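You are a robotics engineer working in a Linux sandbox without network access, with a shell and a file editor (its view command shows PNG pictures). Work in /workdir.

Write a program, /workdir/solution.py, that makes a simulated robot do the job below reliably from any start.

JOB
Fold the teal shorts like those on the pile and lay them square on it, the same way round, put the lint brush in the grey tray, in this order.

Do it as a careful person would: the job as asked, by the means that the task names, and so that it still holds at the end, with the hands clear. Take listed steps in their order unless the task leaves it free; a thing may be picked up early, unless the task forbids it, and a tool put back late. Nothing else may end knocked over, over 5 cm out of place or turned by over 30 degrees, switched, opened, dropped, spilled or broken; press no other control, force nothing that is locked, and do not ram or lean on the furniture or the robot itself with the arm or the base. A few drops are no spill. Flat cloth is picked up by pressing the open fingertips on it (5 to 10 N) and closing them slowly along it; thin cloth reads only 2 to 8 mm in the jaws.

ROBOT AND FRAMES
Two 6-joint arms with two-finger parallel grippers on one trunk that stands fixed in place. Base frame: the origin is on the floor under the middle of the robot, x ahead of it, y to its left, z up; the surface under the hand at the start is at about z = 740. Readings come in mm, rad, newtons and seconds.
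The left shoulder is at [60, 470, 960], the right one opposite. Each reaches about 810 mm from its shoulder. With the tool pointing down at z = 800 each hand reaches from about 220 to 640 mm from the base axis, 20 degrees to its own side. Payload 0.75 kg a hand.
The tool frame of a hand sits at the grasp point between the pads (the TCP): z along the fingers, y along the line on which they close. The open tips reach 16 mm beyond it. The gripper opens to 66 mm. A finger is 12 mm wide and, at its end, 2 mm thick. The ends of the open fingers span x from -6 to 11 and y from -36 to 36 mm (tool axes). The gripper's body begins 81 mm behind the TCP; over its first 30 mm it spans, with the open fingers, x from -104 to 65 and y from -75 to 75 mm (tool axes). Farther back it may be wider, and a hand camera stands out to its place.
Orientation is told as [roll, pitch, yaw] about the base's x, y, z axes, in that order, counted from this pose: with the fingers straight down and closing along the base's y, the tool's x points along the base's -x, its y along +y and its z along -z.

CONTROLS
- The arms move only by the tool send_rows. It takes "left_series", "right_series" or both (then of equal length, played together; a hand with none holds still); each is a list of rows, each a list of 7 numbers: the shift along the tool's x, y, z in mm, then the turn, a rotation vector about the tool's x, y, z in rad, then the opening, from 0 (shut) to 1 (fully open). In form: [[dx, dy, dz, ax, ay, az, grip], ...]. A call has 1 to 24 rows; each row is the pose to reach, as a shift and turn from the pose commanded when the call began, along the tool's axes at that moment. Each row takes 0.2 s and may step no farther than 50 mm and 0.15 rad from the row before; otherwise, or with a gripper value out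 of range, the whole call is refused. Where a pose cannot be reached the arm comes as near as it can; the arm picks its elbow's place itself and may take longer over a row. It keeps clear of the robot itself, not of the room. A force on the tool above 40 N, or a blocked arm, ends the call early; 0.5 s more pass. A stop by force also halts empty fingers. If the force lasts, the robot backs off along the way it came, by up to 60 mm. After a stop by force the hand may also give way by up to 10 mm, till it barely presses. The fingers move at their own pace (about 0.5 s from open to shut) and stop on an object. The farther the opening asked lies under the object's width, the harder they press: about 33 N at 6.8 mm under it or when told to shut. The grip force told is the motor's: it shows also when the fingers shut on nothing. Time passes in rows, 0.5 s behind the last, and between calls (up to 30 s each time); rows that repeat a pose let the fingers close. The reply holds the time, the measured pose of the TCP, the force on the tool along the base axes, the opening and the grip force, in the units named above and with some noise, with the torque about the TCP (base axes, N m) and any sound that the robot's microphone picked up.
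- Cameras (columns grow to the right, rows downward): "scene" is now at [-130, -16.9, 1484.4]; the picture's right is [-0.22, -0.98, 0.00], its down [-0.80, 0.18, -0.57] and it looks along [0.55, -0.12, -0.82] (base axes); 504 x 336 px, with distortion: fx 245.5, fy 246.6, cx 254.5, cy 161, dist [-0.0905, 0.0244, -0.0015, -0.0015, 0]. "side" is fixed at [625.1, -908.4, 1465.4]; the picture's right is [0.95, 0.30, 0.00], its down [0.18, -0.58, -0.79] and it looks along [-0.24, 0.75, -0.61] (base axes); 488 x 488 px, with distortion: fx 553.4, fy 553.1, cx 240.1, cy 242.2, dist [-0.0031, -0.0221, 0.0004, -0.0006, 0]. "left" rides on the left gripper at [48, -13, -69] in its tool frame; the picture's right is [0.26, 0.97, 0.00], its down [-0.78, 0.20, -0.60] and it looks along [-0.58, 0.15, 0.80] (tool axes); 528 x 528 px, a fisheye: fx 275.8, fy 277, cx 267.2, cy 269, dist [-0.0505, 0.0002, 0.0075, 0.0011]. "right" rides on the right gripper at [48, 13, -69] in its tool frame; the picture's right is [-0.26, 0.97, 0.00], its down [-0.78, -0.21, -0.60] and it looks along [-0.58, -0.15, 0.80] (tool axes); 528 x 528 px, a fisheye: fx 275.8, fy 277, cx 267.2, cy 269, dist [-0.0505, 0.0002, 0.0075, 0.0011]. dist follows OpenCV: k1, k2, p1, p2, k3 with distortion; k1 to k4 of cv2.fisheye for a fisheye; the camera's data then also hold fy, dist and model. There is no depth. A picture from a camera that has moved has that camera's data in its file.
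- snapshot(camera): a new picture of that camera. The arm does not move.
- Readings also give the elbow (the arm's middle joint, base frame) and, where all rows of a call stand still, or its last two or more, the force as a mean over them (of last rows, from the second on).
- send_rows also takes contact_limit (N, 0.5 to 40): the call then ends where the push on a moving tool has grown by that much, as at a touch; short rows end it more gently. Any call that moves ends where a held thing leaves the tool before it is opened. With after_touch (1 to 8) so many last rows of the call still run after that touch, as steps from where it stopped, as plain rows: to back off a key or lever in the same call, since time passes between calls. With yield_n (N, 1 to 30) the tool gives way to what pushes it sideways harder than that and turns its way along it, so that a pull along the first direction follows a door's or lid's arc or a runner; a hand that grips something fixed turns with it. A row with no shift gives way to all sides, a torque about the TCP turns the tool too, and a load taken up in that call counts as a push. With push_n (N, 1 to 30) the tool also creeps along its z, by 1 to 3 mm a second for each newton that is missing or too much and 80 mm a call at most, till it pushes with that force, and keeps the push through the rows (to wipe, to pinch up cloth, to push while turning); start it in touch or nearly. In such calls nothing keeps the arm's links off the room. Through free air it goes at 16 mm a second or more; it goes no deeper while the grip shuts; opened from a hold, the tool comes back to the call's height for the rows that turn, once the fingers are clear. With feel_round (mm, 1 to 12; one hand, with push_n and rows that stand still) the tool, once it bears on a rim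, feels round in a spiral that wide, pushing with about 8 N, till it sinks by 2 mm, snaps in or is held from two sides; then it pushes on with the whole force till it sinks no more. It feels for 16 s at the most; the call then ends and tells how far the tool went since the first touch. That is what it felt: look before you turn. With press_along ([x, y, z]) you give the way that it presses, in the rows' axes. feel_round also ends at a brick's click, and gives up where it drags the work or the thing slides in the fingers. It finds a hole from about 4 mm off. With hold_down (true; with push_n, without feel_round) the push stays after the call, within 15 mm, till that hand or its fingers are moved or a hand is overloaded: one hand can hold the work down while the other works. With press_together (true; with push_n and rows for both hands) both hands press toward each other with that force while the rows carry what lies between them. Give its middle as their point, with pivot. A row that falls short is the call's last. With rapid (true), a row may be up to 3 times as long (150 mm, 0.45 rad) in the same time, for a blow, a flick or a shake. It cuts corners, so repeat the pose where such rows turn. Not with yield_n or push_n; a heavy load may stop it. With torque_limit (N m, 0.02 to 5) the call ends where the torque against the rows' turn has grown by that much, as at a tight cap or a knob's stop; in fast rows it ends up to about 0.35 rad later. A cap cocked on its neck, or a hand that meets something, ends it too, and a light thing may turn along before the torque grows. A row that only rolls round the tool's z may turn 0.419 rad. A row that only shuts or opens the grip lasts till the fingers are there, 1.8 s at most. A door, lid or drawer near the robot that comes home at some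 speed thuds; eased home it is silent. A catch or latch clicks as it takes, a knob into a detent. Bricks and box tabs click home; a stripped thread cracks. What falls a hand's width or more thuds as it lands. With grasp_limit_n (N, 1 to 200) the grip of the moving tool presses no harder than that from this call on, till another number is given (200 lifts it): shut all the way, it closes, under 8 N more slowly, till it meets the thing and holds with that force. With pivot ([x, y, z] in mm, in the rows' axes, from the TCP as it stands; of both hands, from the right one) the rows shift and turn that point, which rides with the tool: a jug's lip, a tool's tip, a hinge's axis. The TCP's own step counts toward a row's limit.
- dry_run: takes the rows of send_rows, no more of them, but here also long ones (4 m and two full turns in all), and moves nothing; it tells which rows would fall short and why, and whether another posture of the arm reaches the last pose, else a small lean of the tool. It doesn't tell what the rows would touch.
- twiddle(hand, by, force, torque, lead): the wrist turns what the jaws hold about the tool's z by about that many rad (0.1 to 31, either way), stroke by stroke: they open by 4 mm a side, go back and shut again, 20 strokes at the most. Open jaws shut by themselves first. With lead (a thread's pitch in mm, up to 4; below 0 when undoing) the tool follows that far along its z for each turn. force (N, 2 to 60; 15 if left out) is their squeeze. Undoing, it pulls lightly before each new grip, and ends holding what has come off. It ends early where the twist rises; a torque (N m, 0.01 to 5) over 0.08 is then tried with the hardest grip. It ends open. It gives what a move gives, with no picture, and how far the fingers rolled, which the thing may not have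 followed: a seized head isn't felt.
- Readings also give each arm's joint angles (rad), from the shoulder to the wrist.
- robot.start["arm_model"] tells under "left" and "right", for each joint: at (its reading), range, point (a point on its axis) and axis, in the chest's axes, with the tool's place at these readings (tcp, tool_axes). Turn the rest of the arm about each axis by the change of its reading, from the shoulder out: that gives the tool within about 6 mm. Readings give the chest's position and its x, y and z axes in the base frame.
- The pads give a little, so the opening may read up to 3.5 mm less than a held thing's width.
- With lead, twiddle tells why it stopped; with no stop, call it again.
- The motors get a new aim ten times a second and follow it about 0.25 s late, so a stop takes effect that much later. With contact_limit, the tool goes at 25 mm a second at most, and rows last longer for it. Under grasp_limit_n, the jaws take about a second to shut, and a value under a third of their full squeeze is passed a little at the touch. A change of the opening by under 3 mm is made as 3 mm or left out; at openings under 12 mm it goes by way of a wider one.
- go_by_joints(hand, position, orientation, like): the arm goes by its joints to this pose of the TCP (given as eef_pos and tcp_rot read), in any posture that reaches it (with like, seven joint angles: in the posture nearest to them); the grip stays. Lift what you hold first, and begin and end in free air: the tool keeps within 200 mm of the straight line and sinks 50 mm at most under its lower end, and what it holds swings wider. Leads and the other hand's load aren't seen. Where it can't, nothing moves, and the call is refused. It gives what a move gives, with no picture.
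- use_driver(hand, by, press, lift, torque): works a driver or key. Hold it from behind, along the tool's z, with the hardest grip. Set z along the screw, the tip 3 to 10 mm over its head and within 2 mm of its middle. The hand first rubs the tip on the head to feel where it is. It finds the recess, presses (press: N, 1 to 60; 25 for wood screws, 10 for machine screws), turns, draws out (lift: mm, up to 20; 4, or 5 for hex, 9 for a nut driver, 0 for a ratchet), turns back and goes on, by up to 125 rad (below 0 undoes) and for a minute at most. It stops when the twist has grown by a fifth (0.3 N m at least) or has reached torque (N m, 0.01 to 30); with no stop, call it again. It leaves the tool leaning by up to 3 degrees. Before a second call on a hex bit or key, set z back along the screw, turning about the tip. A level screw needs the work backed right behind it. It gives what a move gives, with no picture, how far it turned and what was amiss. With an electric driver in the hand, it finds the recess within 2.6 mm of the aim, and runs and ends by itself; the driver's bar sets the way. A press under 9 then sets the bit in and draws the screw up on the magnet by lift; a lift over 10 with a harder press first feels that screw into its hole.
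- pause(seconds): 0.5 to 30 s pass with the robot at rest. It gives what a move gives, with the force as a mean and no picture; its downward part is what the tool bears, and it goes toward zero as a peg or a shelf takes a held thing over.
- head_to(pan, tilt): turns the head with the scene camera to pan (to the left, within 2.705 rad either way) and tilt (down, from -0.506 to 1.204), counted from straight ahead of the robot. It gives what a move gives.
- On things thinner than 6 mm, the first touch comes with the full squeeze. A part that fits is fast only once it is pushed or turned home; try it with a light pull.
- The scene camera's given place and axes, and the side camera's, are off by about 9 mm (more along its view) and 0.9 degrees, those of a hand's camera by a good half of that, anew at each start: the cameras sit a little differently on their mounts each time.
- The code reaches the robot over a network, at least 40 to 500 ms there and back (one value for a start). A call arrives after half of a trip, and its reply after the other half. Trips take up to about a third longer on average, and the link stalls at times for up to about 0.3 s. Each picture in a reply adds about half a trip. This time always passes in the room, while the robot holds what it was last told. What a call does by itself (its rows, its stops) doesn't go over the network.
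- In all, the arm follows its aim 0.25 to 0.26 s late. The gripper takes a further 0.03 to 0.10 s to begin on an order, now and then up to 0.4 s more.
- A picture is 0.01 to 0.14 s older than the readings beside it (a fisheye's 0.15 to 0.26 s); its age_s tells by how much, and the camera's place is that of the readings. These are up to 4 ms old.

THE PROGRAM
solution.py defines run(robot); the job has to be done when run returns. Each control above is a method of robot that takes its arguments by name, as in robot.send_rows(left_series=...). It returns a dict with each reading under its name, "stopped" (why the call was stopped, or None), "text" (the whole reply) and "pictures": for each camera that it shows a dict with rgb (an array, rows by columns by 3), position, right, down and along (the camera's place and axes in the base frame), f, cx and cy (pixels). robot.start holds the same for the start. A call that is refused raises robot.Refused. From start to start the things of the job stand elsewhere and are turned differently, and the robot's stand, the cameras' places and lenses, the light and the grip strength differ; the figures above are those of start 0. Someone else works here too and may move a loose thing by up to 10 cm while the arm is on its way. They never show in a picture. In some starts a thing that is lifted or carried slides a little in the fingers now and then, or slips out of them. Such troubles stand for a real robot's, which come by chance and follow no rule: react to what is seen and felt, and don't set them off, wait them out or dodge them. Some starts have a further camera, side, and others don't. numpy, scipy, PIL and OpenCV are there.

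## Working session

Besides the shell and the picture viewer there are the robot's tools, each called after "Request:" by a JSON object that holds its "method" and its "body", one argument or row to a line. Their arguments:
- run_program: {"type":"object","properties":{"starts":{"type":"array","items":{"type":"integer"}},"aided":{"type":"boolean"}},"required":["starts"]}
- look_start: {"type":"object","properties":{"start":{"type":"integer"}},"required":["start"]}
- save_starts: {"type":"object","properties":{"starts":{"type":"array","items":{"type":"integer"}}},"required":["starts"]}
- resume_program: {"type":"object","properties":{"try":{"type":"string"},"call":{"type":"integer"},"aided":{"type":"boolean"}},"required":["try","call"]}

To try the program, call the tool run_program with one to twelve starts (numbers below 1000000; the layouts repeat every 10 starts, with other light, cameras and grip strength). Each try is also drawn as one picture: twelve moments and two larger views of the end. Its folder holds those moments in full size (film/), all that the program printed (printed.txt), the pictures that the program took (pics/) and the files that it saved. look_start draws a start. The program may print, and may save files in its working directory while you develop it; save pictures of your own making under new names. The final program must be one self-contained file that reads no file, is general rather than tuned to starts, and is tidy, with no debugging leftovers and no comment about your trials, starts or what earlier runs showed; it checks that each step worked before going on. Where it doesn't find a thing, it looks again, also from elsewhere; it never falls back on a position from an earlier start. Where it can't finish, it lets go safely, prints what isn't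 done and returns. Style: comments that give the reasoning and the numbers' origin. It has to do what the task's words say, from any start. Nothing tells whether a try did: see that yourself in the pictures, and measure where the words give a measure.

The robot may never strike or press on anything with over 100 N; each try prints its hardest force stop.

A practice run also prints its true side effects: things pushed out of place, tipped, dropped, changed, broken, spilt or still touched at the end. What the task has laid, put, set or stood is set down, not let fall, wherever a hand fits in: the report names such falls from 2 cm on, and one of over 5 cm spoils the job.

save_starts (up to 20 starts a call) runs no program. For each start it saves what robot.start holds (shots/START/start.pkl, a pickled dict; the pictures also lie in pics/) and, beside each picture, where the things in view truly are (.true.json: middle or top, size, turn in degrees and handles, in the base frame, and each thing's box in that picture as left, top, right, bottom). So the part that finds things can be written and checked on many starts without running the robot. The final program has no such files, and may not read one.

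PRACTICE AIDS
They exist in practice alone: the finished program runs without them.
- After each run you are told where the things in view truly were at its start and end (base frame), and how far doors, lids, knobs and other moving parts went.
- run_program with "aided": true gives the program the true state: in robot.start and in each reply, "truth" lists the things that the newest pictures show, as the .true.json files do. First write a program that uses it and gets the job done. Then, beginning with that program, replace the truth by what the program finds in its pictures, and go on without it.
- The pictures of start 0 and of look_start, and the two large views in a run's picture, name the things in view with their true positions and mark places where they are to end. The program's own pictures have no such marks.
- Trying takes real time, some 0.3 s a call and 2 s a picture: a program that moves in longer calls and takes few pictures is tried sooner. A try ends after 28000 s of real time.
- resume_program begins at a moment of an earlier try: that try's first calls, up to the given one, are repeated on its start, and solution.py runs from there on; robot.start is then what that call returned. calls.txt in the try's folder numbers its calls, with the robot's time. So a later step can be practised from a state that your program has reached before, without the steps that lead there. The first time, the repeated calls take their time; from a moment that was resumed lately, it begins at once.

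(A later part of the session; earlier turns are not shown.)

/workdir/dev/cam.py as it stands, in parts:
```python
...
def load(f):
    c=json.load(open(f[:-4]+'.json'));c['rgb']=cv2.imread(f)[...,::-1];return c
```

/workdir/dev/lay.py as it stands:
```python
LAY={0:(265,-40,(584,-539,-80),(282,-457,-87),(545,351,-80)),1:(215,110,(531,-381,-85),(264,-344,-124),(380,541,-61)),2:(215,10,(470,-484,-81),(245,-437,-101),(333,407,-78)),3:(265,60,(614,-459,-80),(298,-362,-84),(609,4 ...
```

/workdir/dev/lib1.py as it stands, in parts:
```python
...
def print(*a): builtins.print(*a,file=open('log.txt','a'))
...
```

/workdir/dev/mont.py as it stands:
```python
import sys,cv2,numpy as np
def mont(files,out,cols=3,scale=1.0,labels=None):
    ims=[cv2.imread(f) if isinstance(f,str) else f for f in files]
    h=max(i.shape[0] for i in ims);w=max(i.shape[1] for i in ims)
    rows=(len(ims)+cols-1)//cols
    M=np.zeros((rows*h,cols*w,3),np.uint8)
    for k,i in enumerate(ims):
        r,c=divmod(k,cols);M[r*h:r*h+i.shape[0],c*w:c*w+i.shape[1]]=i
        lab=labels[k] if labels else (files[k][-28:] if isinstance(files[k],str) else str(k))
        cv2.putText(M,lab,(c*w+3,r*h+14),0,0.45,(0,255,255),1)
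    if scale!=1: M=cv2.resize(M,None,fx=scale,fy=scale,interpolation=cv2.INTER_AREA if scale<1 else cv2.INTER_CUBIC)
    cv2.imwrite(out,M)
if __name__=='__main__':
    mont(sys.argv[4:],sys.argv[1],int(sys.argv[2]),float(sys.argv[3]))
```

```bash
cd /workdir; for s in 1 2 6 8; do echo "== $s"; sed -n '/FOLDED/,$p' runs/010_start$s/log.txt | cut -c1-200; done; cat dev/grid.py; cat dev/geo.py
```

```text
== 1
FOLDED
   truth [[216, -317, 756], [263, -261, 742], [622, -310, 741], [650, -140, 760]] [647, -152, 742] 788.0 0.39
UNREACHABLE left [494.1 -54.7 742. ]
[64.0] STOP l [490.  -28.6 839.6] e [0. 0. 0.] F [ 0.9 -0.3  1.5] w 35.1 0.0 stopped in row 17 (left hand): the force on the tool passed its limit at 40 N (the readings are from after the stop); the c
[65.4] STOP l [495.8 -40.2 860.9] e [0. 0. 0.] F [ 6.3 -4.   0.7] w 35.1 0.1 stopped in row 3 (left hand): the force on the tool passed its limit at 40 N (the readings are from after the stop); the co
[68.9] press l [499.4 -41.1 801.1] e [ 3.6 -0.9  0. ] F [-14.4  12.4   8.5] w 35.1 0.1 
[70.6] press l [499.4 -41.1 801. ] e [ 3.6 -0.9  0. ] F [-15.1  12.    7.5] w 35.1 0.2 
[72.4] press l [499.4 -41.  801. ] e [ 3.6 -0.8  0. ] F [-15.2  11.7   9.2] w 35.1 0.0 
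[74.1] press l [499.4 -41.  801. ] e [ 3.6 -0.8  0. ] F [-15.   11.    8.4] w 35.1 0.0 
[75.4] pinch l [499.5 -41.6 804.1] e [ 3.7 -1.4  0. ] F [-10.2   9.3   8.8] w 0.0 22.5 
[76.9] up l [493.7 -37.1 800.5] e [ -2.1   3.1 -33.6] F [ 13.6 -10.4  -4.3] w 0.0 22.1 
MISSED ['left']
[78.5] STOP l [500.8 -44.9 853.6] e [0. 0. 0.] F [ 2.4 -2.9  2.1] w 18.1 0.1 stopped in row 2 (left hand): the force on the tool passed its limit at 40 N (the readings are from after the stop); the co
[82.9] press l [499.1 -50.3 807.4] e [5.  4.4 0. ] F [-6.3  5.   7.7] w 35.9 0.0 
[84.7] press l [499.7 -50.8 808.1] e [5.6 3.9 0. ] F [-19.2  14.8   8.7] w 35.9 0.0 
[86.4] press l [499.7 -50.8 808.2] e [5.7 3.9 0. ] F [-20.   16.4   8.2] w 35.9 0.0 
[88.1] press l [499.7 -50.9 808.3] e [5.6 3.8 0. ] F [-19.9  15.6   8.4] w 35.9 0.1 
[89.4] pinch l [499.8 -51.  808.3] e [5.8 3.7 0. ] F [-9.1  7.4  8.9] w 0.0 23.0 
[90.9] up l [493.2 -46.4 801.2] e [ -0.9   8.3 -37.1] F [ 12.4 -10.4  -4.4] w 0.0 23.0 
MISSED ['left']
[92.7] STOP l [495.9 -51.5 852.7] e [0. 0. 0.] F [ 5.  -3.7  1.7] w 36.3 0.2 stopped in row 3 (left hand): the force on the tool passed its limit at 40 N (the readings are from after the stop); the co
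[96.8] press l [499.  -54.9 813.5] e [ 4.9 -0.2  0. ] F [-19.8  16.3  10.9] w 36.3 0.0 
[98.5] press l [499.  -54.9 813.4] e [ 4.9 -0.2  0. ] F [-20.4  15.9  10.7] w 36.3 0.0 
[100.3] press l [498.9 -55.  813.4] e [ 4.8 -0.3  0. ] F [-20.5  17.1  10.9] w 36.3 0.0 
[102.0] press l [498.8 -55.1 813.4] e [ 4.8 -0.4  0. ] F [-20.1  16.8  11.2] w 36.3 0.0 
[103.2] pinch l [496.6 -54.3 806.2] e [2.5 0.4 0. ] F [-15.4  13.1   8.4] w 0.0 20.9 
[104.7] up l [491.8 -49.7 800.1] e [ -2.3   5.  -36.1] F [ 13.1 -10.3  -6. ] w 0.0 20.9 
MISSED ['left']
== 2
FOLDED
   truth [[220, -287, 773], [208, -302, 742], [674, -153, 744], [657, -159, 756]] [660, 33, 759] 773.0 0.5
[72.9] press l [386.8  -1.6 745. ] e [  0.6 -15.7   0. ] F [  6.4 -10.1  10.1] w 35.6 0.1 
[75.3] pinch l [388.3  -0.3 743.2] e [  2.2 -14.4   0. ] F [-6.3 11.   9.4] w 2.5 19.7 
[78.0] up l [381.2   7.1 765.9] e [ -5.   -7.  -31.1] F [ 0.6 -0.8 -5.7] w 2.4 20.0 
[81.0] parked l [385.  157.9 778.1] e [ -3.2 -14.9  28.1] F [ 3.1 -4.1  1.1] w 2.4 20.3 
   truth [[176, -86, 774], [158, -100, 741], [638, -22, 744], [622, -27, 756]] [641, 165, 758] 796.0 0.48
[([463, -480], 6.0), ([469, -492], 8.0)]
[86.3] STOP r [ 585.8 -650.6  741.6] e [0. 0. 0.] F [14.4 -6.   3.2] w 66.0 0.1 stopped in row 17 (right hand): the force on the tool passed its limit at 45 N (the readings are from after the stop); t
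[87.5] beside r [ 586.6 -677.1  752. ] e [ 0.8 -0.6  4. ] F [-17.7   8.7   1.8] w 66.0 0.1 
   truth [[176, -86, 774], [158, -100, 741], [638, -22, 744], [622, -27, 756]] [641, 165, 758] 795.0 0.48
[95.5] pushed r [ 560.5 -425.6  741.8] e [ -2.8 -14.1  -6.2] F [14.9 -2.7 -2.4] w 65.9 0.0 
   truth [[176, -86, 774], [158, -100, 741], [638, -22, 744], [622, -27, 756]] [641, 165, 758] 795.0 0.48
[([463, -480], 6.0), ([423, -357], 19.0), ([410, -328], 26.0), ([469, -492], 8.0)] want (array([ 412.4, -300.9]), np.float64(25.0))
   truth [[176, -86, 774], [158, -100, 741], [638, -22, 744], [622, -27, 756]] [641, 165, 758] 795.0 0.48
[([423, -357], 19.0), ([422, -357], 19.0), ([410, -328], 26.0), ([410, -328], 26.0)]
[108.8] press r [361.8 -57.5 745.8] e [ -2.6 -13.2   0. ] F [ -6.7 -12.1  11.6] w 36.4 0.4 
[110.6] pinch r [362.9 -56.5 745.9] e [ -1.5 -12.2   0. ] F [-2.  -5.8 10.3] w 8.7 17.9 
[113.2] up r [353.7 -67.7 758. ] e [-10.7 -23.4 -35.8] F [  3.8   2.3 -15.2] w 3.4 7.5 
span 232.09221789006028 -8.169719654156097
[116.8] hang l [ 414.9   91.3 1070.1] e [ -1.6 -31.8  10.1] F [-2.   2.6 -6.9] w 2.4 20.0 
[116.8] hang r [ 392.9 -108.5 1074.3] e [-10.8   0.2  14.3] F [-0.3  0.7 -6.2] w 3.4 6.6 
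   truth [[360, -106, 894], [336, 104, 741], [427, 162, 748], [450, -89, 823]] [506, 52, 829] 1091.0 0.15
[120.0] over l [ 445.   -17.3 1078.6] e [-38.4 125.8  23.6] F [-4.1  4.4 -2.8] w 2.4 19.8 
[120.0] over r [ 468.4 -219.6 1088.1] e [-116.7  132.1   33.1] F [10.2  7.6  4.4] w 3.3 6.9 
   truth [[433, -233, 908], [381, -11, 741], [453, 53, 755], [519, -195, 835]] [546, -57, 842] 1102.0 0.15
   truth [[308, -220, 791], [341, -16, 742], [465, 100, 743], [425, -189, 791]] [479, -56, 771] 987.0 0.21
[129.3] laid l [186.6  89.7 827.6] e [-54.1 351.2  41.6] F [  3.6 -16.   -2.4] w 2.4 19.7 
[129.3] laid r [ 192.6 -201.   841.7] e [-149.8  269.1   55.7] F [1.  7.9 1.6] w 2.5 5.5 
   truth [[278, -216, 768], [325, 8, 741], [463, 93, 744], [368, -167, 761]] [427, 16, 768] 852.0 0.32
LAID [([423, -357], 19.0), ([422, -357], 19.0), ([410, -328], 26.0), ([410, -328], 26.0)]
   truth [[267, -217, 742], [323, 12, 741], [464, 93, 743], [358, -164, 761]] [426, 16, 771] 798.0 0.33
[142.6] beside r [291.1  93.6 841.5] e [-375.3  402.7  285.8] F [0.2 2.6 1.5] w 66.0 0.1 
   truth [[267, -217, 742], [323, 12, 741], [464, 93, 743], [358, -164, 761]] [426, 16, 771] 798.0 0.33
[152.1] pushed r [119.9  58.3 987.8] e [-415.4  375.3  239.8] F [ 0.8 22.1  4.9] w 66.0 0.0 
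   truth [[267, -217, 742], [323, 12, 741], [464, 93, 743], [358, -164, 761]] [426, 16, 771] 798.0 0.33
[([423, -357], 19.0), ([422, -357], 19.0), ([410, -328], 26.0), ([410, -328], 26.0)] want (array([ 469., -492.]), 8.0)
   truth [[267, -217, 742], [323, 12, 741], [464, 93, 743], [358, -164, 761]] [426, 16, 771] 798.0 0.33
END [([423, -357], 19.0), ([422, -357], 19.0), ([410, -328], 26.0), ([410, -328], 26.0)] [ 469. -492.] 8.0 1427.3972244262695
== 6
FOLDED
   truth [[225, -252, 758], [221, -290, 742], [685, -120, 745], [661, -73, 754]] [655, 76, 748] 775.0 0.53
[46.1] press l [392.5  21.6 744. ] e [ 5.3 -1.7  0. ] F [-4.8  6.  11.2] w 35.9 0.1 
[51.6] pinch l [392.2  20.3 743.8] e [ 5. -3.  0.] F [-2.7  3.1  9.1] w 4.6 9.0 
[53.8] up l [386.2  27.9 768.3] e [ -1.    4.5 -26.4] F [ 6.2 -8.  -5.9] w 3.8 5.7 
[56.8] parked l [392.2 206.3 764.5] e [ 1.6 -1.1 14.5] F [ 2.8 -2.9  0.8] w 3.8 5.2 
   truth [[189, -34, 758], [176, -83, 744], [650, 20, 745], [632, 68, 754]] [643, 219, 743] 781.0 0.52
[([494, -433], -8.0), ([494, -438], -8.0), ([500, -439], -5.0), ([499, -444], -5.0)]
[61.5] beside r [ 512.4 -642.8  748.6] e [ 2.2  4.1 -1.6] F [ 1.4 -1.6  2.8] w 65.9 0.0 
   truth [[189, -34, 758], [176, -83, 744], [650, 20, 745], [632, 68, 754]] [643, 219, 743] 780.0 0.52
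[68.5] pushed r [ 556.4 -386.4  747. ] e [-1.8 -2.4 -1. ] F [-11.6  -1.4   1.4] w 65.9 0.5 
   truth [[189, -34, 758], [176, -83, 744], [650, 20, 745], [632, 68, 754]] [643, 219, 743] 780.0 0.52
[([494, -433], -8.0), ([503, -244], 2.0), ([500, -439], -5.0), ([509, -243], 5.0)] want (array([ 469. , -243.1]), np.float64(22.0))
   truth [[189, -34, 758], [176, -83, 744], [650, 20, 745], [632, 68, 754]] [643, 219, 743] 780.0 0.52
[([494, -433], -8.0), ([503, -244], 2.0), ([500, -439], -5.0), ([509, -243], 5.0)]
[79.4] press r [377.1 -25.5 740.7] e [1.8 3.  0. ] F [-6.4 -8.5 11.4] w 36.1 0.5 
[80.8] press r [377.7 -24.9 740.8] e [2.4 3.6 0. ] F [-4.9 -7.3  9.6] w 36.1 0.0 
[82.8] pinch r [378.4 -22.6 740.4] e [3.1 5.9 0. ] F [-4.1 -6.7  9.2] w 2.7 33.2 
[84.9] up r [372.8 -29.2 767.4] e [ -2.6  -0.7 -24.2] F [ 4.7  7.9 -5.7] w 2.5 33.6 
span 235.8352514999992 -4.288727630838011
[88.3] hang l [ 419.5  165.4 1057.6] e [-0.6 -0.9 -2.4] F [ 1.5 -2.6 -5.9] w 3.6 5.1 
[88.3] hang r [ 419.1  -64.9 1053. ] e [-3.9  4.7 -7. ] F [ 0.9  2.2 -6.3] w 2.5 32.7 
   truth [[383, -77, 879], [375, -106, 865], [463, -7, 798], [465, 33, 812]] [471, 182, 814] 1075.0 0.11
[92.8] over l [ 620.6  -78.3 1062.3] e [-23.2  18.4   7.3] F [-17.5   6.9  -1.2] w 4.0 5.7 
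[92.8] over r [ 647.1 -309.8 1060.8] e [-17.2  21.8   5.8] F [-16.9  -2.3  -8.6] w 2.5 33.5 
   truth [[607, -345, 886], [609, -376, 874], [679, -254, 800], [683, -205, 817]] [682, -67, 820] 1077.0 0.1
   truth [[524, -336, 773], [535, -380, 773], [667, -232, 761], [662, -178, 784]] [622, -39, 756] 970.0 0.2
[100.0] STOP l [379.1 -61.  865.9] e [0. 0. 0.] F [ 6.  -8.3  1.2] w 0.0 25.5 stopped in row 10 (left hand): the held thing left the tool; the commanded pose is now the measured one
[100.0] STOP r [ 425.3 -331.4  845.5] e [0. 0. 0.] F [3.5 1.4 0.3] w 2.5 33.4 stopped in row 10 (left hand): the held thing left the tool; the commanded pose is now the measured one
[100.0] laid l [379.1 -61.  865.9] e [0. 0. 0.] F [ 6.  -8.3  1.2] w 0.0 25.5 stopped in row 10 (left hand): the held thing left the tool; the commanded pose is now the measured one
[100.0] laid r [ 425.3 -331.4  845.5] e [0. 0. 0.] F [3.5 1.4 0.3] w 2.5 33.4 stopped in row 10 (left hand): the held thing left the tool; the commanded pose is now the measured one
   truth [[526, -340, 773], [537, -384, 773], [664, -224, 772], [645, -174, 792]] [602, -47, 744] 861.0 0.3
LAID [([494, -433], -8.0), ([503, -244], 2.0), ([500, -439], -5.0), ([509, -243], 5.0)]
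   truth [[526, -340, 773], [537, -384, 773], [664, -224, 773], [644, -174, 791]] [601, -47, 744] 830.0 0.32
[110.6] beside r [ 483.8 -106.5  887.7] e [ -75.9 -133.8  264.2] F [-3.7 -3.4  0. ] w 65.5 0.1 
   truth [[526, -340, 773], [537, -384, 773], [664, -224, 773], [644, -174, 791]] [601, -47, 744] 830.0 0.32
[119.7] pushed r [ 550.6 -414.5  991.4] e [   7.4 -131.2  243.4] F [15.2  4.2  3.8] w 65.5 0.1 
   truth [[526, -340, 773], [537, -384, 773], [664, -224, 773], [644, -174, 791]] [601, -47, 744] 830.0 0.32
[([494, -433], -8.0), ([503, -244], 2.0), ([500, -439], -5.0), ([509, -243], 5.0)] want (array([ 499., -444.]), -5.0)
   truth [[526, -340, 773], [537, -384, 773], [664, -224, 773], [644, -174, 791]] [601, -47, 744] 830.0 0.32
END [([494, -433], -8.0), ([503, -244], 2.0), ([500, -439], -5.0), ([509, -243], 5.0)] [ 499. -444.] -5.0 1110.4755856990814
== 8
FOLDED
   truth [[225, -165, 761], [211, -212, 742], [687, -80, 745], [682, -61, 765]] [679, 117, 746] 778.0 0.51
[69.8] press l [407.7  83.1 744.4] e [ 0.2 -2.9  0. ] F [-6.4  6.8 10.4] w 35.9 0.2 
[71.5] pinch l [410.5  82.3 744. ] e [ 3.  -3.7  0. ] F [-6.6  7.5  9.3] w 2.3 17.8 
[74.2] up l [405.3  89.7 768.5] e [ -2.2   3.6 -25.3] F [ 0.7 -1.2 -5.9] w 2.3 18.2 
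[77.3] parked l [404.9 255.9 763.2] e [-0.3 -3.5 13.2] F [ 2.9 -1.4  0.9] w 2.3 17.4 
   truth [[182, 43, 761], [160, 2, 741], [647, 47, 745], [645, 67, 765]] [666, 243, 744] 787.0 0.5
[([571, -369], -11.0), ([577, -376], -9.0)]
[83.2] beside r [ 602.7 -578.6  745.7] e [-2.8  7.4 -5. ] F [-10.7   3.1   3. ] w 66.0 0.2 
   truth [[182, 43, 761], [160, 2, 741], [647, 47, 745], [645, 67, 765]] [666, 244, 744] 787.0 0.5
[89.5] pushed r [ 651.1 -429.7  744.5] e [ -17.  -148.3   -3.5] F [-18.4  -1.1   2.9] w 66.0 0.0 
   truth [[182, 43, 761], [160, 2, 741], [647, 47, 745], [645, 67, 765]] [666, 244, 744] 786.0 0.5
[([581, -274], -3.0), ([586, -274], 1.0)] want (array([ 553.2, -149.8]), np.float64(21.0))
   truth [[182, 43, 761], [160, 2, 741], [647, 47, 745], [645, 67, 765]] [666, 244, 744] 786.0 0.5
[([581, -274], -3.0), ([586, -274], 1.0)]
[104.8] press r [410.7  21.2 744.8] e [123.1 -83.4   0. ] F [ 1.6  2.4 12.1] w 36.1 0.0 
[106.4] press r [410.7  21.2 744.7] e [123.2 -83.3   0. ] F [ 7.5 10.  11.3] w 36.1 0.1 
[112.3] pinch r [407.1  24.8 744.6] e [119.5 -79.8   0. ] F [ 6.2 11.5 10.9] w 2.5 11.6 
[115.0] up r [402.6  14.6 766.1] e [115.  -89.9 -31.3] F [ 2.   2.4 -5.5] w 2.5 10.5 
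span 241.95777262205274 -0.1753898182203102
[118.1] STOP l [405.5 251.  840.3] e [0. 0. 0.] F [ 0.5 -1.7 -0.4] w 2.3 17.7 stopped in row 9 (right hand): the held thing left the tool; the commanded pose is now the measured one
[118.1] STOP r [ 491.3 -104.7  839.6] e [0. 0. 0.] F [-2.6 -1.3 -0.5] w 0.0 0.1 stopped in row 9 (right hand): the held thing left the tool; the commanded pose is now the measured one
[118.1] hang l [405.5 251.  840.3] e [0. 0. 0.] F [ 0.5 -1.7 -0.4] w 2.3 17.7 stopped in row 9 (right hand): the held thing left the tool; the commanded pose is now the measured one
[118.1] hang r [ 491.3 -104.7  839.6] e [0. 0. 0.] F [-2.6 -1.3 -0.5] w 0.0 0.1 stopped in row 9 (right hand): the held thing left the tool; the commanded pose is now the measured one
   truth [[258, -5, 755], [159, 54, 743], [636, 71, 743], [628, 66, 769]] [645, 259, 755] 856.0 0.47
[125.7] over l [ 645.5  -31.7 1052.4] e [-85.2 105.7  -2.6] F [-3.7  2.1  0.5] w 2.5 17.6 
[125.7] over r [ 659.9 -291.6 1065.5] e [-74.9  87.8  10.5] F [-4.6 -1.5  0.5] w 0.0 0.0 
   truth [[521, 11, 741], [597, 90, 741], [683, -26, 741], [705, -45, 743]] [767, 37, 823] 1056.0 0.13
[128.3] STOP l [643.6 -31.7 971. ] e [0. 0. 0.] F [-11.6  10.5  -3.6] w 2.3 17.5 stopped in row 4 (left hand): the force on the tool passed its limit at 40 N (the readings are from after the stop); th
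[128.3] STOP r [ 655.7 -290.9 1052.7] e [0. 0. 0.] F [-8.  -2.7 -4.5] w 0.0 0.0 stopped in row 4 (left hand): the force on the tool passed its limit at 40 N (the readings are from after the stop); the
   truth [[517, 14, 741], [591, 94, 742], [688, -21, 742], [721, -36, 744]] [753, 31, 743] 977.0 0.15
[136.1] laid l [ 473.4 -141.3  802.6] e [12.7  0.9 16.6] F [-4.1  9.2  4.6] w 2.5 18.0 
[136.1] laid r [ 468.8 -385.9  785.5] e [ 3.9 -1.8 -0.5] F [ 7.7  1.1 -2.3] w 0.0 0.0 
   truth [[516, 13, 741], [556, 90, 746], [688, -20, 742], [719, -35, 746]] [625, 58, 760] 826.0 0.18
LAID [([581, -274], -3.0), ([586, -274], 1.0)]
   truth [[516, 13, 741], [554, 90, 745], [688, -20, 742], [720, -35, 746]] [628, 60, 756] 826.0 0.19
[148.7] beside r [ 541.  -184.   908.5] e [-203.6 -226.8  303.4] F [-5.3 -3.8 -0.1] w 64.2 0.0 
   truth [[516, 13, 741], [554, 90, 745], [688, -20, 742], [720, -35, 746]] [628, 60, 756] 826.0 0.19
[157.7] pushed r [ 589.4 -456.2 1031.2] e [ -72.5 -232.8  283.2] F [-3.  -0.2  1.7] w 64.2 0.1 
   truth [[516, 13, 741], [554, 90, 745], [688, -20, 742], [720, -35, 746]] [628, 60, 756] 826.0 0.19
[([581, -274], -3.0), ([586, -274], 1.0)] want (array([ 577., -376.]), -9.0)
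   truth [[516, 13, 741], [554, 90, 745], [688, -20, 742], [720, -35, 746]] [628, 60, 756] 826.0 0.19
END [([581, -274], -3.0), ([586, -274], 1.0)] [ 577. -376.] -9.0 1331.441287279129
"grid.py run starts cam slice scale : one row per start"
import sys,glob,cv2,numpy as np
from mont import mont
run,starts,cam,sl,scale=sys.argv[1:6]
rows=[]
for s in starts.split(','):
    f=[x for x in sorted(glob.glob(f'/workdir/runs/{run}_start{s}/pics/*_{cam}.png')) if '/000_' not in x]
    f=eval('f['+sl+']') if ':' in sl else [f[int(i)] for i in sl.split(',') if -len(f)<=int(i)<len(f)]
    rows.append([(x,s+':'+x.split('/')[-1][:3]) for x in f])
n=max(map(len,rows));cols=int(sys.argv[6]) if len(sys.argv)>6 else n
fs=[];lb=[]
for r in rows:
    fs+=[x for x,_ in r]+[np.zeros((9,9,3),np.uint8)]*(n-len(r));lb+=[l for _,l in r]+['']*(n-len(r))
mont(fs,'/workdir/dev/m.png',cols,float(scale),lb)
import numpy as np,cv2
from lay import LAY
from fitcam import HALF
def R(a): a=np.radians(a);return np.array([[np.cos(a),-np.sin(a)],[np.sin(a),np.cos(a)]])
def rect(c,a,sx,sy): return np.array(c)+np.array([[1,1],[1,-1],[-1,-1],[-1,1]])*[sx/2,sy/2]@R(a).T
def arc(c,a,L,phi,n=12):
    out=[(np.array(c,float),a)]
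    for i in range(n): c=out[-1][0]+R(a+phi*(i+.5)/n)@[0,L/n];out.append((c,a+phi*(i+1)/n))
    return out
ims=[]
for k,(xh,y0,p,br,tr) in LAY.items():
    best=None
    for L in range(50,500,5):
        for phi in np.arange(0,np.degrees(L/380),1):
            c,a=arc(p[:2],p[2]+90,L,phi)[-1]
            d=[np.linalg.norm(c+R(a)@[x,138]-[60,470]) for x in(139,-125)]
            if max(d)<725: best=(L,phi,c,a,d);break
        if best: break
    L,phi,c,a,d=best
    P=rect(c,a,278,317)
    yp=max(P[i][1]+np.interp(xh+480-P[i][0],*np.array(HALF[1:12]).T) for i in(0,3))+20
    print(k,L,phi,c.round(),a,np.round(d),'park',round(yp),'shift',round(yp-y0))
    im=np.full((400,700,3),255,np.uint8);T=lambda Q:np.int32([[(700-y)/2,(900-x)/2] for x,y in Q])
    for cc,aa in arc(p[:2],p[2]+90,L,phi,4): cv2.polylines(im,[T(rect(cc,aa,278,317))],1,(200,150,0))
    cv2.fillPoly(im,[T(rect(br[:2],br[2],185,46))],(0,0,255));cv2.fillPoly(im,[T(rect(tr[:2],tr[2],100,240))],(90,90,90))
    cv2.polylines(im,[T([(xh+480-u,yp-v) for u,v in HALF])],1,(0,150,0));cv2.polylines(im,[T([(xh+480-u,y0-v) for u,v in HALF])],1,(200,220,200));cv2.line(im,*map(tuple,T([(xh-45,700),(xh-45,-700)])),0)
    ims.append(im)
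from mont import mont
mont(ims,'m.png',4,.62)
```

```bash
cd /workdir/dev; python3 grid.py 010 0,1,2,6 side -14: 0.5 7 ; python3 -c "
from PIL import Image; print(Image.open('m.png').size)"
```

```text
(1708, 1952)
```

View /workdir/dev/m.png

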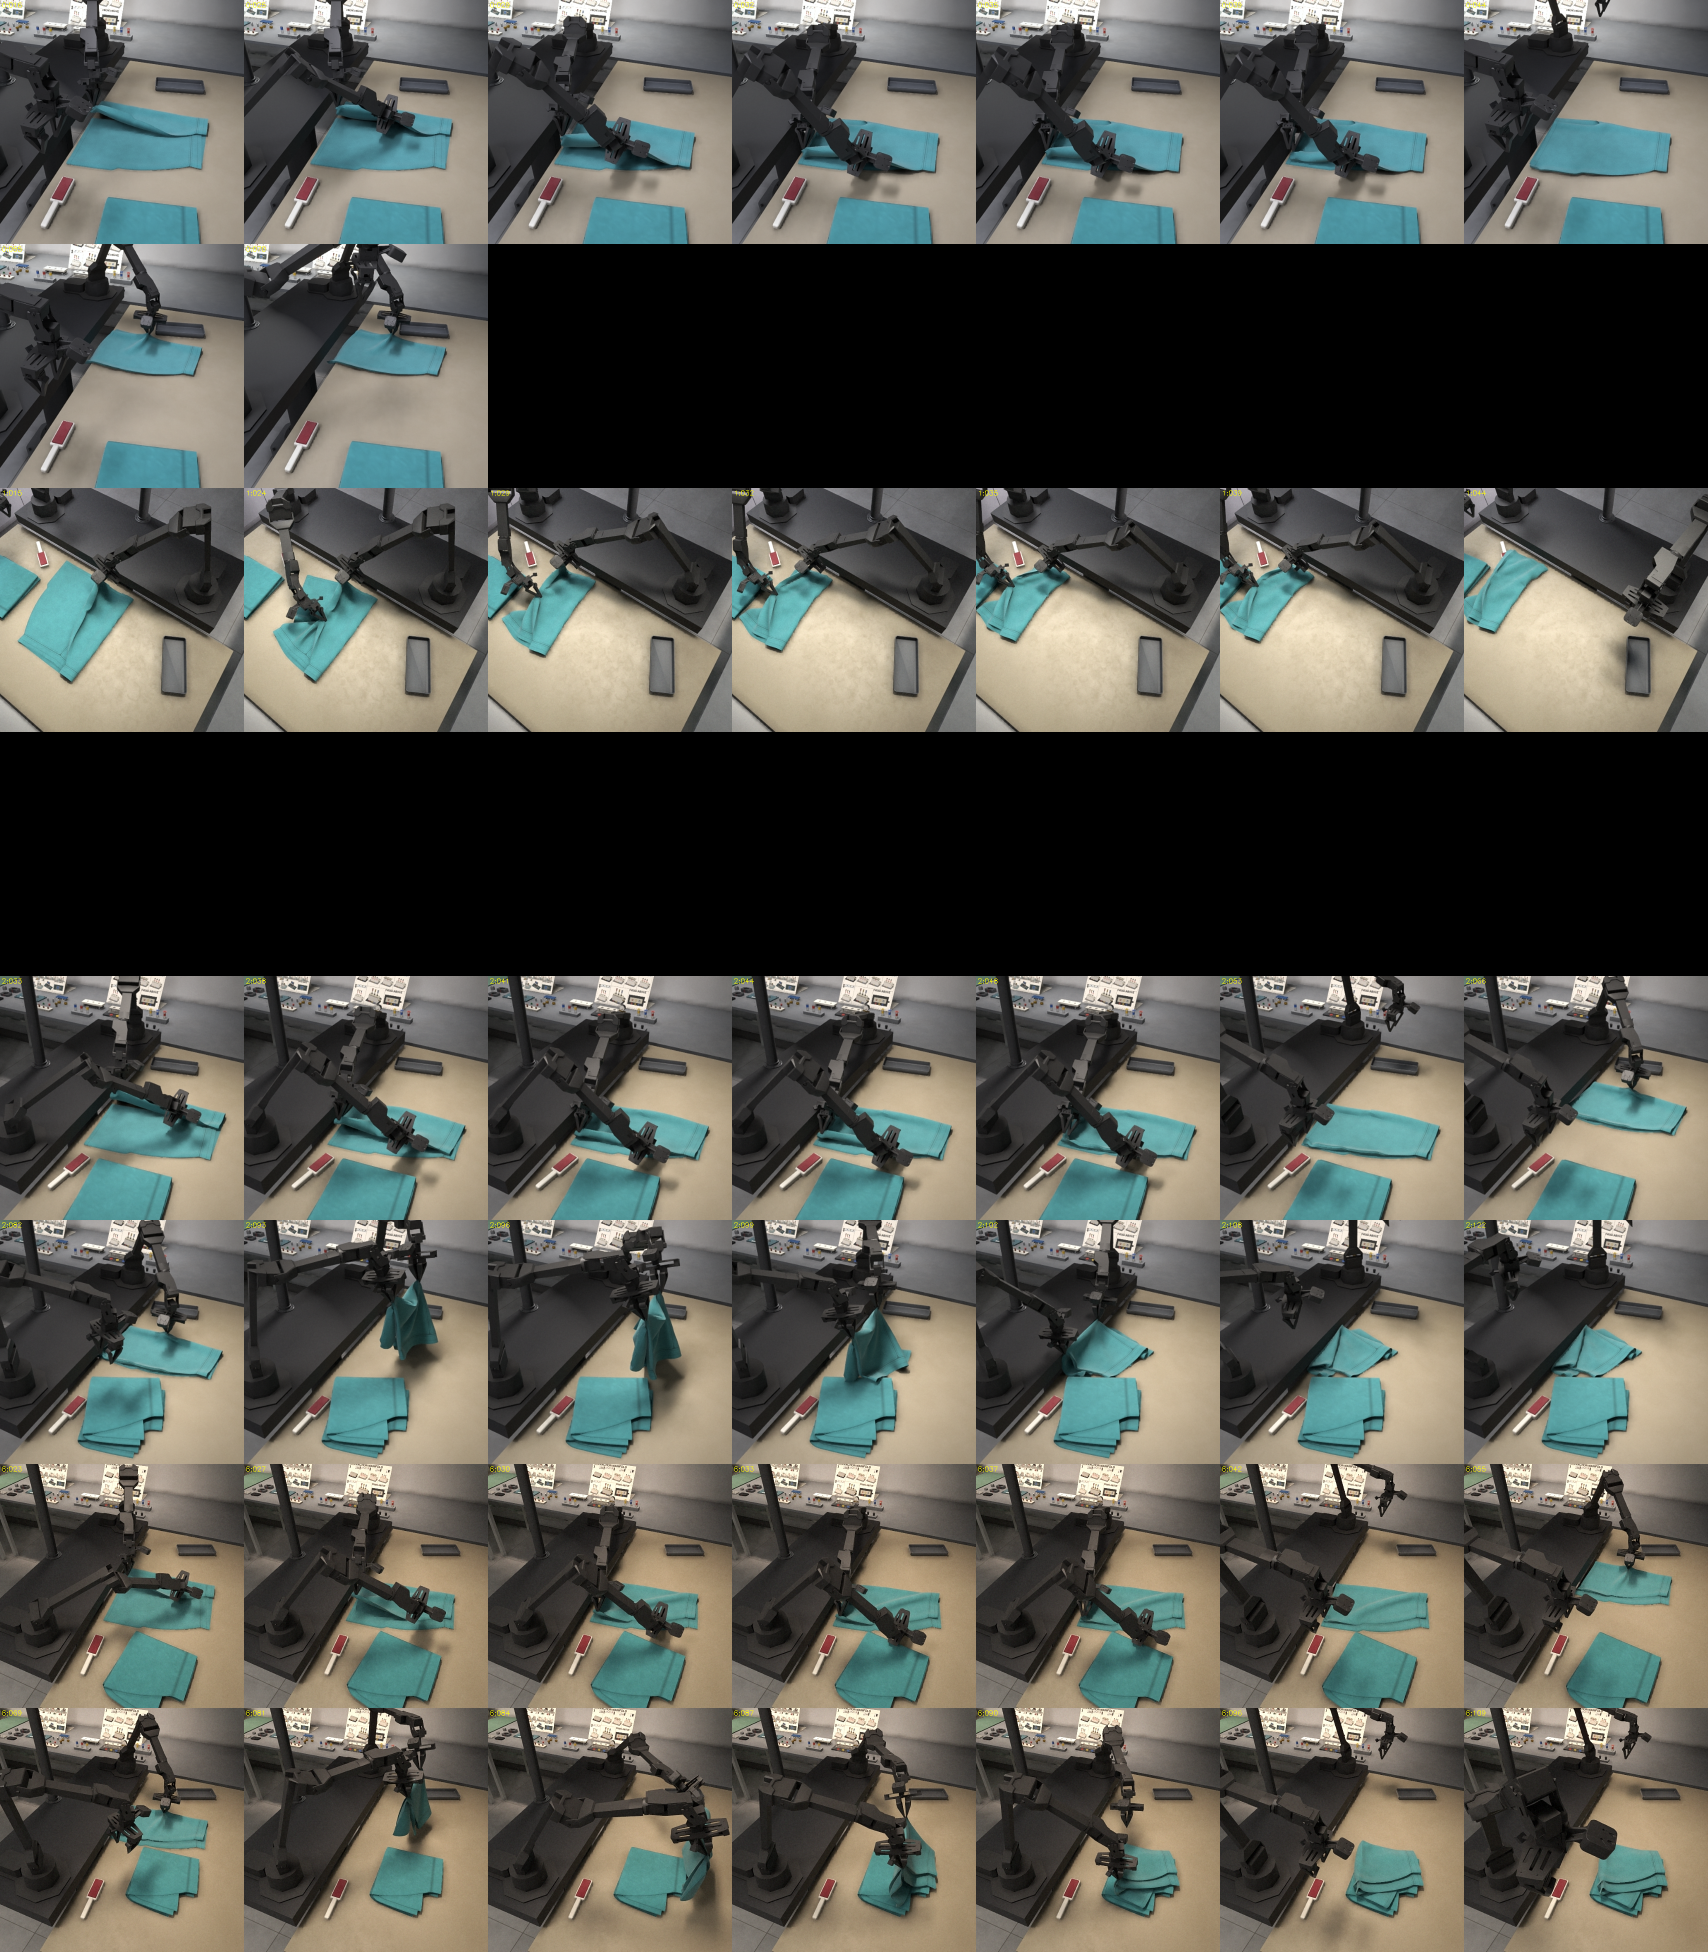

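```bash
cd /workdir; for s in 0 1 2 3 4 5 6 7 8 9 14 17; do echo "== $s"; grep -E "\] (press|pinch|up|grip) " runs/010_start$s/log.txt | awk '{printf "%s %s%s w%s f%s | ", $1,$2,$3,$(NF-1),$NF} END{print ""}' | cut -c1-420; grep -A1 FOLDED runs/010_start$s/log.txt | tail -1; done; python3 - <<E
import pickle
s=pickle.load(open('/workdir/shots/0/start.pkl','rb'))
import pprint;pprint.pprint(s['arm_model']['left'],width=200,compact=True);pprint.pprint(s['arm_model']['right'],width=200,compact=True);print([k for k in s])
E
```

```text
== 0
[11.0] pressl w30.1 f0.1 | [16.8] pinchl w3.8 f11.2 | [18.1] upl w3.1 f8.7 | [35.2] gripr w2.1 f33.3 | [62.3] pressl w36.0 f1.2 | [63.5] pinchl w2.4 f32.9 | [64.9] upl w2.4 f33.7 | [95.8] pressr w36.0 f0.1 | [97.4] pressr w35.7 f0.0 | [98.6] pinchr w0.0 f25.3 | [101.1] upr w0.0 f25.9 | [108.3] pressr w35.3 f0.1 | [109.5] pinchr w0.0 f22.5 | [112.0] upr w0.0 f22.5 | [120.1] pressr w35.7 f0.0 | [121.2] pinchr w0.0 f25.
   truth [[245, -320, 758], [232, -302, 742], [696, -182, 741], [699, -197, 749]] [699, -5, 764] 767.0 0.53
== 1
[11.9] pressl w35.9 f0.1 | [17.9] pinchl w6.3 f3.9 | [19.4] upl w2.2 f28.9 | [35.8] gripr w6.3 f10.3 | [68.9] pressl w35.1 f0.1 | [70.6] pressl w35.1 f0.2 | [72.4] pressl w35.1 f0.0 | [74.1] pressl w35.1 f0.0 | [75.4] pinchl w0.0 f22.5 | [76.9] upl w0.0 f22.1 | [82.9] pressl w35.9 f0.0 | [84.7] pressl w35.9 f0.0 | [86.4] pressl w35.9 f0.0 | [88.1] pressl w35.9 f0.1 | [89.4] pinchl w0.0 f23.0 | [90.9] upl w0.0 f23.0 |
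   truth [[216, -317, 756], [263, -261, 742], [622, -310, 741], [650, -140, 760]] [647, -152, 742] 788.0 0.39
== 2
[10.7] pressl w29.6 f0.2 | [16.5] pinchl w5.2 f4.3 | [18.4] upl wmeasured fone | [23.9] pressl w29.4 f0.1 | [26.5] pinchl w3.0 f19.9 | [27.9] upl w2.8 f20.3 | [45.4] gripr w8.5 f3.2 | [72.9] pressl w35.6 f0.1 | [75.3] pinchl w2.5 f19.7 | [78.0] upl w2.4 f20.0 | [108.8] pressr w36.4 f0.4 | [110.6] pinchr w8.7 f17.9 | [113.2] upr w3.4 f7.5 | 
   truth [[220, -287, 773], [208, -302, 742], [674, -153, 744], [657, -159, 756]] [660, 33, 759] 773.0 0.5
== 3
[9.3] pressl w30.0 f0.1 | [10.3] pinchl w3.1 f22.7 | [11.5] upl w2.3 f23.0 | [23.7] gripr w2.3 f23.2 | [44.9] pressl w35.9 f0.0 | [46.1] pinchl w4.3 f23.3 | [48.3] upl w4.3 f22.9 | [72.8] pressr w35.9 f0.0 | [74.2] pressr w35.9 f0.1 | [75.1] pinchr w0.0 f18.4 | [77.3] upr w0.0 f17.9 | [82.7] pressr w35.9 f0.0 | [84.1] pressr w35.9 f0.1 | [85.1] pinchr w0.0 f18.3 | [87.4] upr w0.0 f18.2 | [93.2] pressr w35.9 f0.1 | [9
   truth [[280, -249, 759], [266, -258, 742], [737, -130, 744], [746, -110, 754]] [734, 69, 746] 765.0 0.51
== 4
[9.0] pressl w23.8 f0.1 | [14.5] pinchl w0.0 f16.8 | [16.1] upl wmeasured fone | [20.8] pressl w23.8 f0.0 | [26.3] pinchl w0.0 f4.2 | [27.5] upl w0.0 f0.1 | [32.1] pressl w23.8 f0.1 | [37.7] pinchl w6.6 f3.7 | [39.4] upl wmeasured fone | 
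== 5
[9.3] pressl w35.9 f0.1 | [10.9] pinchl w3.5 f33.0 | [12.1] upl w3.2 f33.9 | [24.4] gripr w2.5 f33.5 | [47.1] pressl w35.4 f0.3 | [52.7] pinchl w6.2 f3.6 | [55.4] upl w1.8 f32.6 | [78.6] pressr w35.6 f0.0 | [79.9] pressr w35.9 f0.7 | [81.3] pressr w35.6 f0.0 | [82.3] pinchr w0.0 f25.9 | [84.5] upr w0.0 f25.4 | [90.7] pressr w36.1 f0.1 | [92.1] pressr w36.1 f0.1 | [93.1] pinchr w0.0 f25.1 | [95.3] upr w0.0 f25.3 | [10
   truth [[280, -258, 752], [260, -252, 742], [738, -134, 743], [723, -139, 755]] [736, 52, 759] 767.0 0.51
== 6
[9.5] pressl w30.0 f0.2 | [10.4] pinchl w6.7 f33.1 | [11.6] upl w2.1 f32.9 | [23.8] gripr w0.0 f26.1 | [46.1] pressl w35.9 f0.1 | [51.6] pinchl w4.6 f9.0 | [53.8] upl w3.8 f5.7 | [79.4] pressr w36.1 f0.5 | [80.8] pressr w36.1 f0.0 | [82.8] pinchr w2.7 f33.2 | [84.9] upr w2.5 f33.6 | 
   truth [[225, -252, 758], [221, -290, 742], [685, -120, 745], [661, -73, 754]] [655, 76, 748] 775.0 0.53
== 7
[9.9] pressl w29.8 f0.2 | [11.4] pinchl w8.0 f16.9 | [12.6] upl w2.2 f4.3 | [25.5] gripr w2.6 f21.0 | [47.1] pressl w35.8 f0.1 | [52.8] pinchl w3.8 f5.0 | [55.5] upl w1.9 f21.5 | [79.2] pressr w35.8 f0.2 | [80.7] pressr w35.8 f0.5 | [81.7] pinchr w0.0 f16.9 | [84.0] upr w0.0 f17.0 | [90.2] pressr w35.8 f0.3 | [91.7] pressr w35.8 f0.1 | [92.7] pinchr w0.0 f17.5 | [95.0] upr w0.0 f17.0 | [102.0] pressr w35.8 f0.1 | [10
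   truth [[259, -180, 757], [266, -215, 742], [741, -80, 744], [728, -73, 756]] [728, 111, 756] 776.0 0.5
== 8
[11.2] pressl w35.9 f0.0 | [13.2] pinchl w0.0 f20.3 | [14.7] upl w0.0 f20.2 | [20.5] pressl w35.6 f0.1 | [23.0] pinchl w2.3 f26.3 | [24.5] upl w2.3 f26.1 | [40.6] gripr w2.3 f19.1 | [69.8] pressl w35.9 f0.2 | [71.5] pinchl w2.3 f17.8 | [74.2] upl w2.3 f18.2 | [104.8] pressr w36.1 f0.0 | [106.4] pressr w36.1 f0.1 | [112.3] pinchr w2.5 f11.6 | [115.0] upr w2.5 f10.5 | 
   truth [[225, -165, 761], [211, -212, 742], [687, -80, 745], [682, -61, 765]] [679, 117, 746] 778.0 0.51
== 9
[9.4] pressl w35.8 f0.0 | [10.4] pinchl w2.2 f33.0 | [11.7] upl w2.2 f32.6 | [25.2] gripr w2.6 f32.9 | [47.7] pressl w34.6 f0.1 | [49.5] pinchl w0.0 f24.3 | [51.7] upl w0.0 f23.9 | [56.7] pressl w35.8 f0.1 | [58.1] pressl w35.8 f0.0 | [63.7] pinchl w3.5 f11.3 | [64.9] upl w2.6 f6.5 | [89.4] pressr w36.5 f0.1 | [90.4] pinchr w0.0 f23.5 | [92.6] upr w0.0 f23.2 | [98.9] pressr w35.8 f0.0 | [99.9] pinchr w0.0 f26.1 | [10
   truth [[222, -293, 750], [207, -288, 742], [670, -162, 743], [675, -156, 755]] [671, 31, 755] 766.0 0.51
== 14
[10.7] pressl w29.9 f0.0 | [11.9] pinchl w5.0 f29.0 | [13.3] upl w1.8 f29.2 | [28.3] gripr w2.2 f28.7 | [56.1] pressl w34.9 f0.0 | [57.8] pressl w34.9 f0.1 | [59.6] pinchl w2.2 f23.2 | [62.2] upl w2.2 f22.5 | [93.5] pressr w36.4 f0.1 | [95.1] pressr w36.4 f0.0 | [100.9] pinchr w4.0 f10.8 | [103.6] upr w3.6 f10.7 | 
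   truth [[233, -215, 750], [216, -208, 742], [692, -84, 744], [692, -73, 756]] [688, 112, 752] 765.0 0.51
== 17
[9.7] pressl w24.1 f0.0 | [11.4] pinchl w2.2 f32.4 | [12.6] upl w2.1 f32.8 | 
{'at': [0.93707, 0.43197, 0.0, 1.21964, -0.00035, 1.50727, 0.93061],
 'axis': [[0.0, 0.0, -1.0], [0.8059, 0.5921, 0.0], [0.0, 0.0, 0.0], [0.8059, 0.5921, 0.0], [-0.5902, 0.8032, 0.0807], [0.8059, 0.5921, 0.0004], [0.0099, -0.0142, 0.9999]],
 'point': [[60.0, 470.0, -48.0], [60.0, 470.0, 0.0], [60.0, 470.0, 0.0], [166.4, 325.2, 247.5], [284.4, 164.5, 231.4], [343.4, 84.2, 223.3], [342.4, 85.7, 118.6]],
 'range': [[-3.05433, 3.05433], [-1.81514, 1.22173], [0.0, 0.0], [0.03491, 3.10669], [-3.05433, 3.05433], [-1.8326, 2.19911], [-3.05433, 3.05433]],
 'slides': [False, False, False, False, False, False, False],
 'tcp': [341.5, 87.1, 23.6],
 'tool_axes': [[-0.9999, 0.0056, 0.0092], [0.0057, 0.9999, 0.0141], [-0.0091, 0.0142, -0.9999]]}
{'at': [0.73985, 0.2625, 0.0, 1.52437, 0.0, 1.37008, 0.73531],
 'axis': [[0.0, 0.0, 1.0], [-0.6741, 0.7386, 0.0], [0.0, 0.0, 0.0], [-0.6741, 0.7386, 0.0], [0.7214, 0.6585, -0.2144], [-0.6741, 0.7386, 0.0001], [-0.0114, -0.0103, -0.9999]],
 'point': [[60.0, -470.0, -48.0], [60.0, -470.0, 0.0], [60.0, -470.0, 0.0], [160.0, -378.7, 274.3], [304.3, -247.1, 231.4], [376.4, -181.2, 209.9], [375.2, -182.3, 105.2]],
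 'range': [[-3.05433, 3.05433], [-1.81514, 1.22173], [0.0, 0.0], [0.03491, 3.10669], [-3.05433, 3.05433], [-1.8326, 2.19911], [-3.05433, 3.05433]],
 'slides': [False, False, False, False, False, False, False],
 'tcp': [374.2, -183.3, 10.2],
 'tool_axes': [[-0.9999, -0.0035, 0.0106], [-0.0037, 0.9999, -0.0103], [-0.0106, -0.0103, -0.9999]]}
['stopped', 'text', 't', 'left_eef_pos', 'left_tcp_rot', 'left_contact_force', 'left_ft_torque', 'left_width', 'left_finger_force', 'left_joint angles', 'left_elbow', 'right_eef_pos', 'right_tcp_rot', 'right_contact_force', 'right_ft_torque', 'right_width', 'right_finger_force', 'right_joint angles', 'right_elbow', 'chest position', 'chest axes', 'head pan, tilt', 'pictures', 'arm_model']
```

```bash
cd /workdir; sed -n 1,14p runs/010_start6/calls.txt | cut -c1-400; cat runs/010_start6/printed.txt | head -20 | cut -c1-600; cat shots/0/pics/000_scene.true.json | head -c 2500
```

```text
1 1.3 s head_to
2 3.5 s send_rows
3 3.6 s snapshot
4 5.8 s send_rows
5 6.8 s send_rows
6 8.1 s send_rows
7 9.5 s send_rows
8 10.4 s send_rows
9 11.6 s send_rows
10 11.7 s snapshot
11 15.7 s send_rows
12 15.8 s snapshot
13 15.9 s snapshot
14 19.5 s send_rows
{"time_s": 0.0, "things": [{"name": "teal shorts", "centre": [503.0, -40.0, 743.0], "corners": [[265.0, -357.0, 746.0], [744.0, -239.0, 747.0], [744.0, 154.0, 751.0], [265.0, 277.0, 746.0]], "top_z": 758.0, "own_corners": [[265.0, 277.0, 746.0], [265.0, -357.0, 746.0], [744.0, -239.0, 747.0], [744.0, 154.0, 751.0]], "lies_open": 1.0, "neck": [745.0, -40.0, 742.0], "box": [136, 95, 319, 210]}, {"name": "lint brush", "centre": [282.0, -457.0, 751.0], "size": [185.0, 46.0, 22.0], "yaw": -87.0, "tilt": 0, "foot_top_z": [740.0, 762.0], "box": [318, 155, 365, 175]}, {"name": "spare tray", "top": [545.0, 351.0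, 744.0], "size": [94.0, 234.0], "yaw": -80.0}, {"name": "grey tray", "centre": [545.0, 351.0, 754.0], "size": [100.0, 240.0, 28.0], "yaw": -80.0, "tilt": 0, "foot_top_z": [740.0, 768.0], "box": [103, 119, 137, 176]}]}
```

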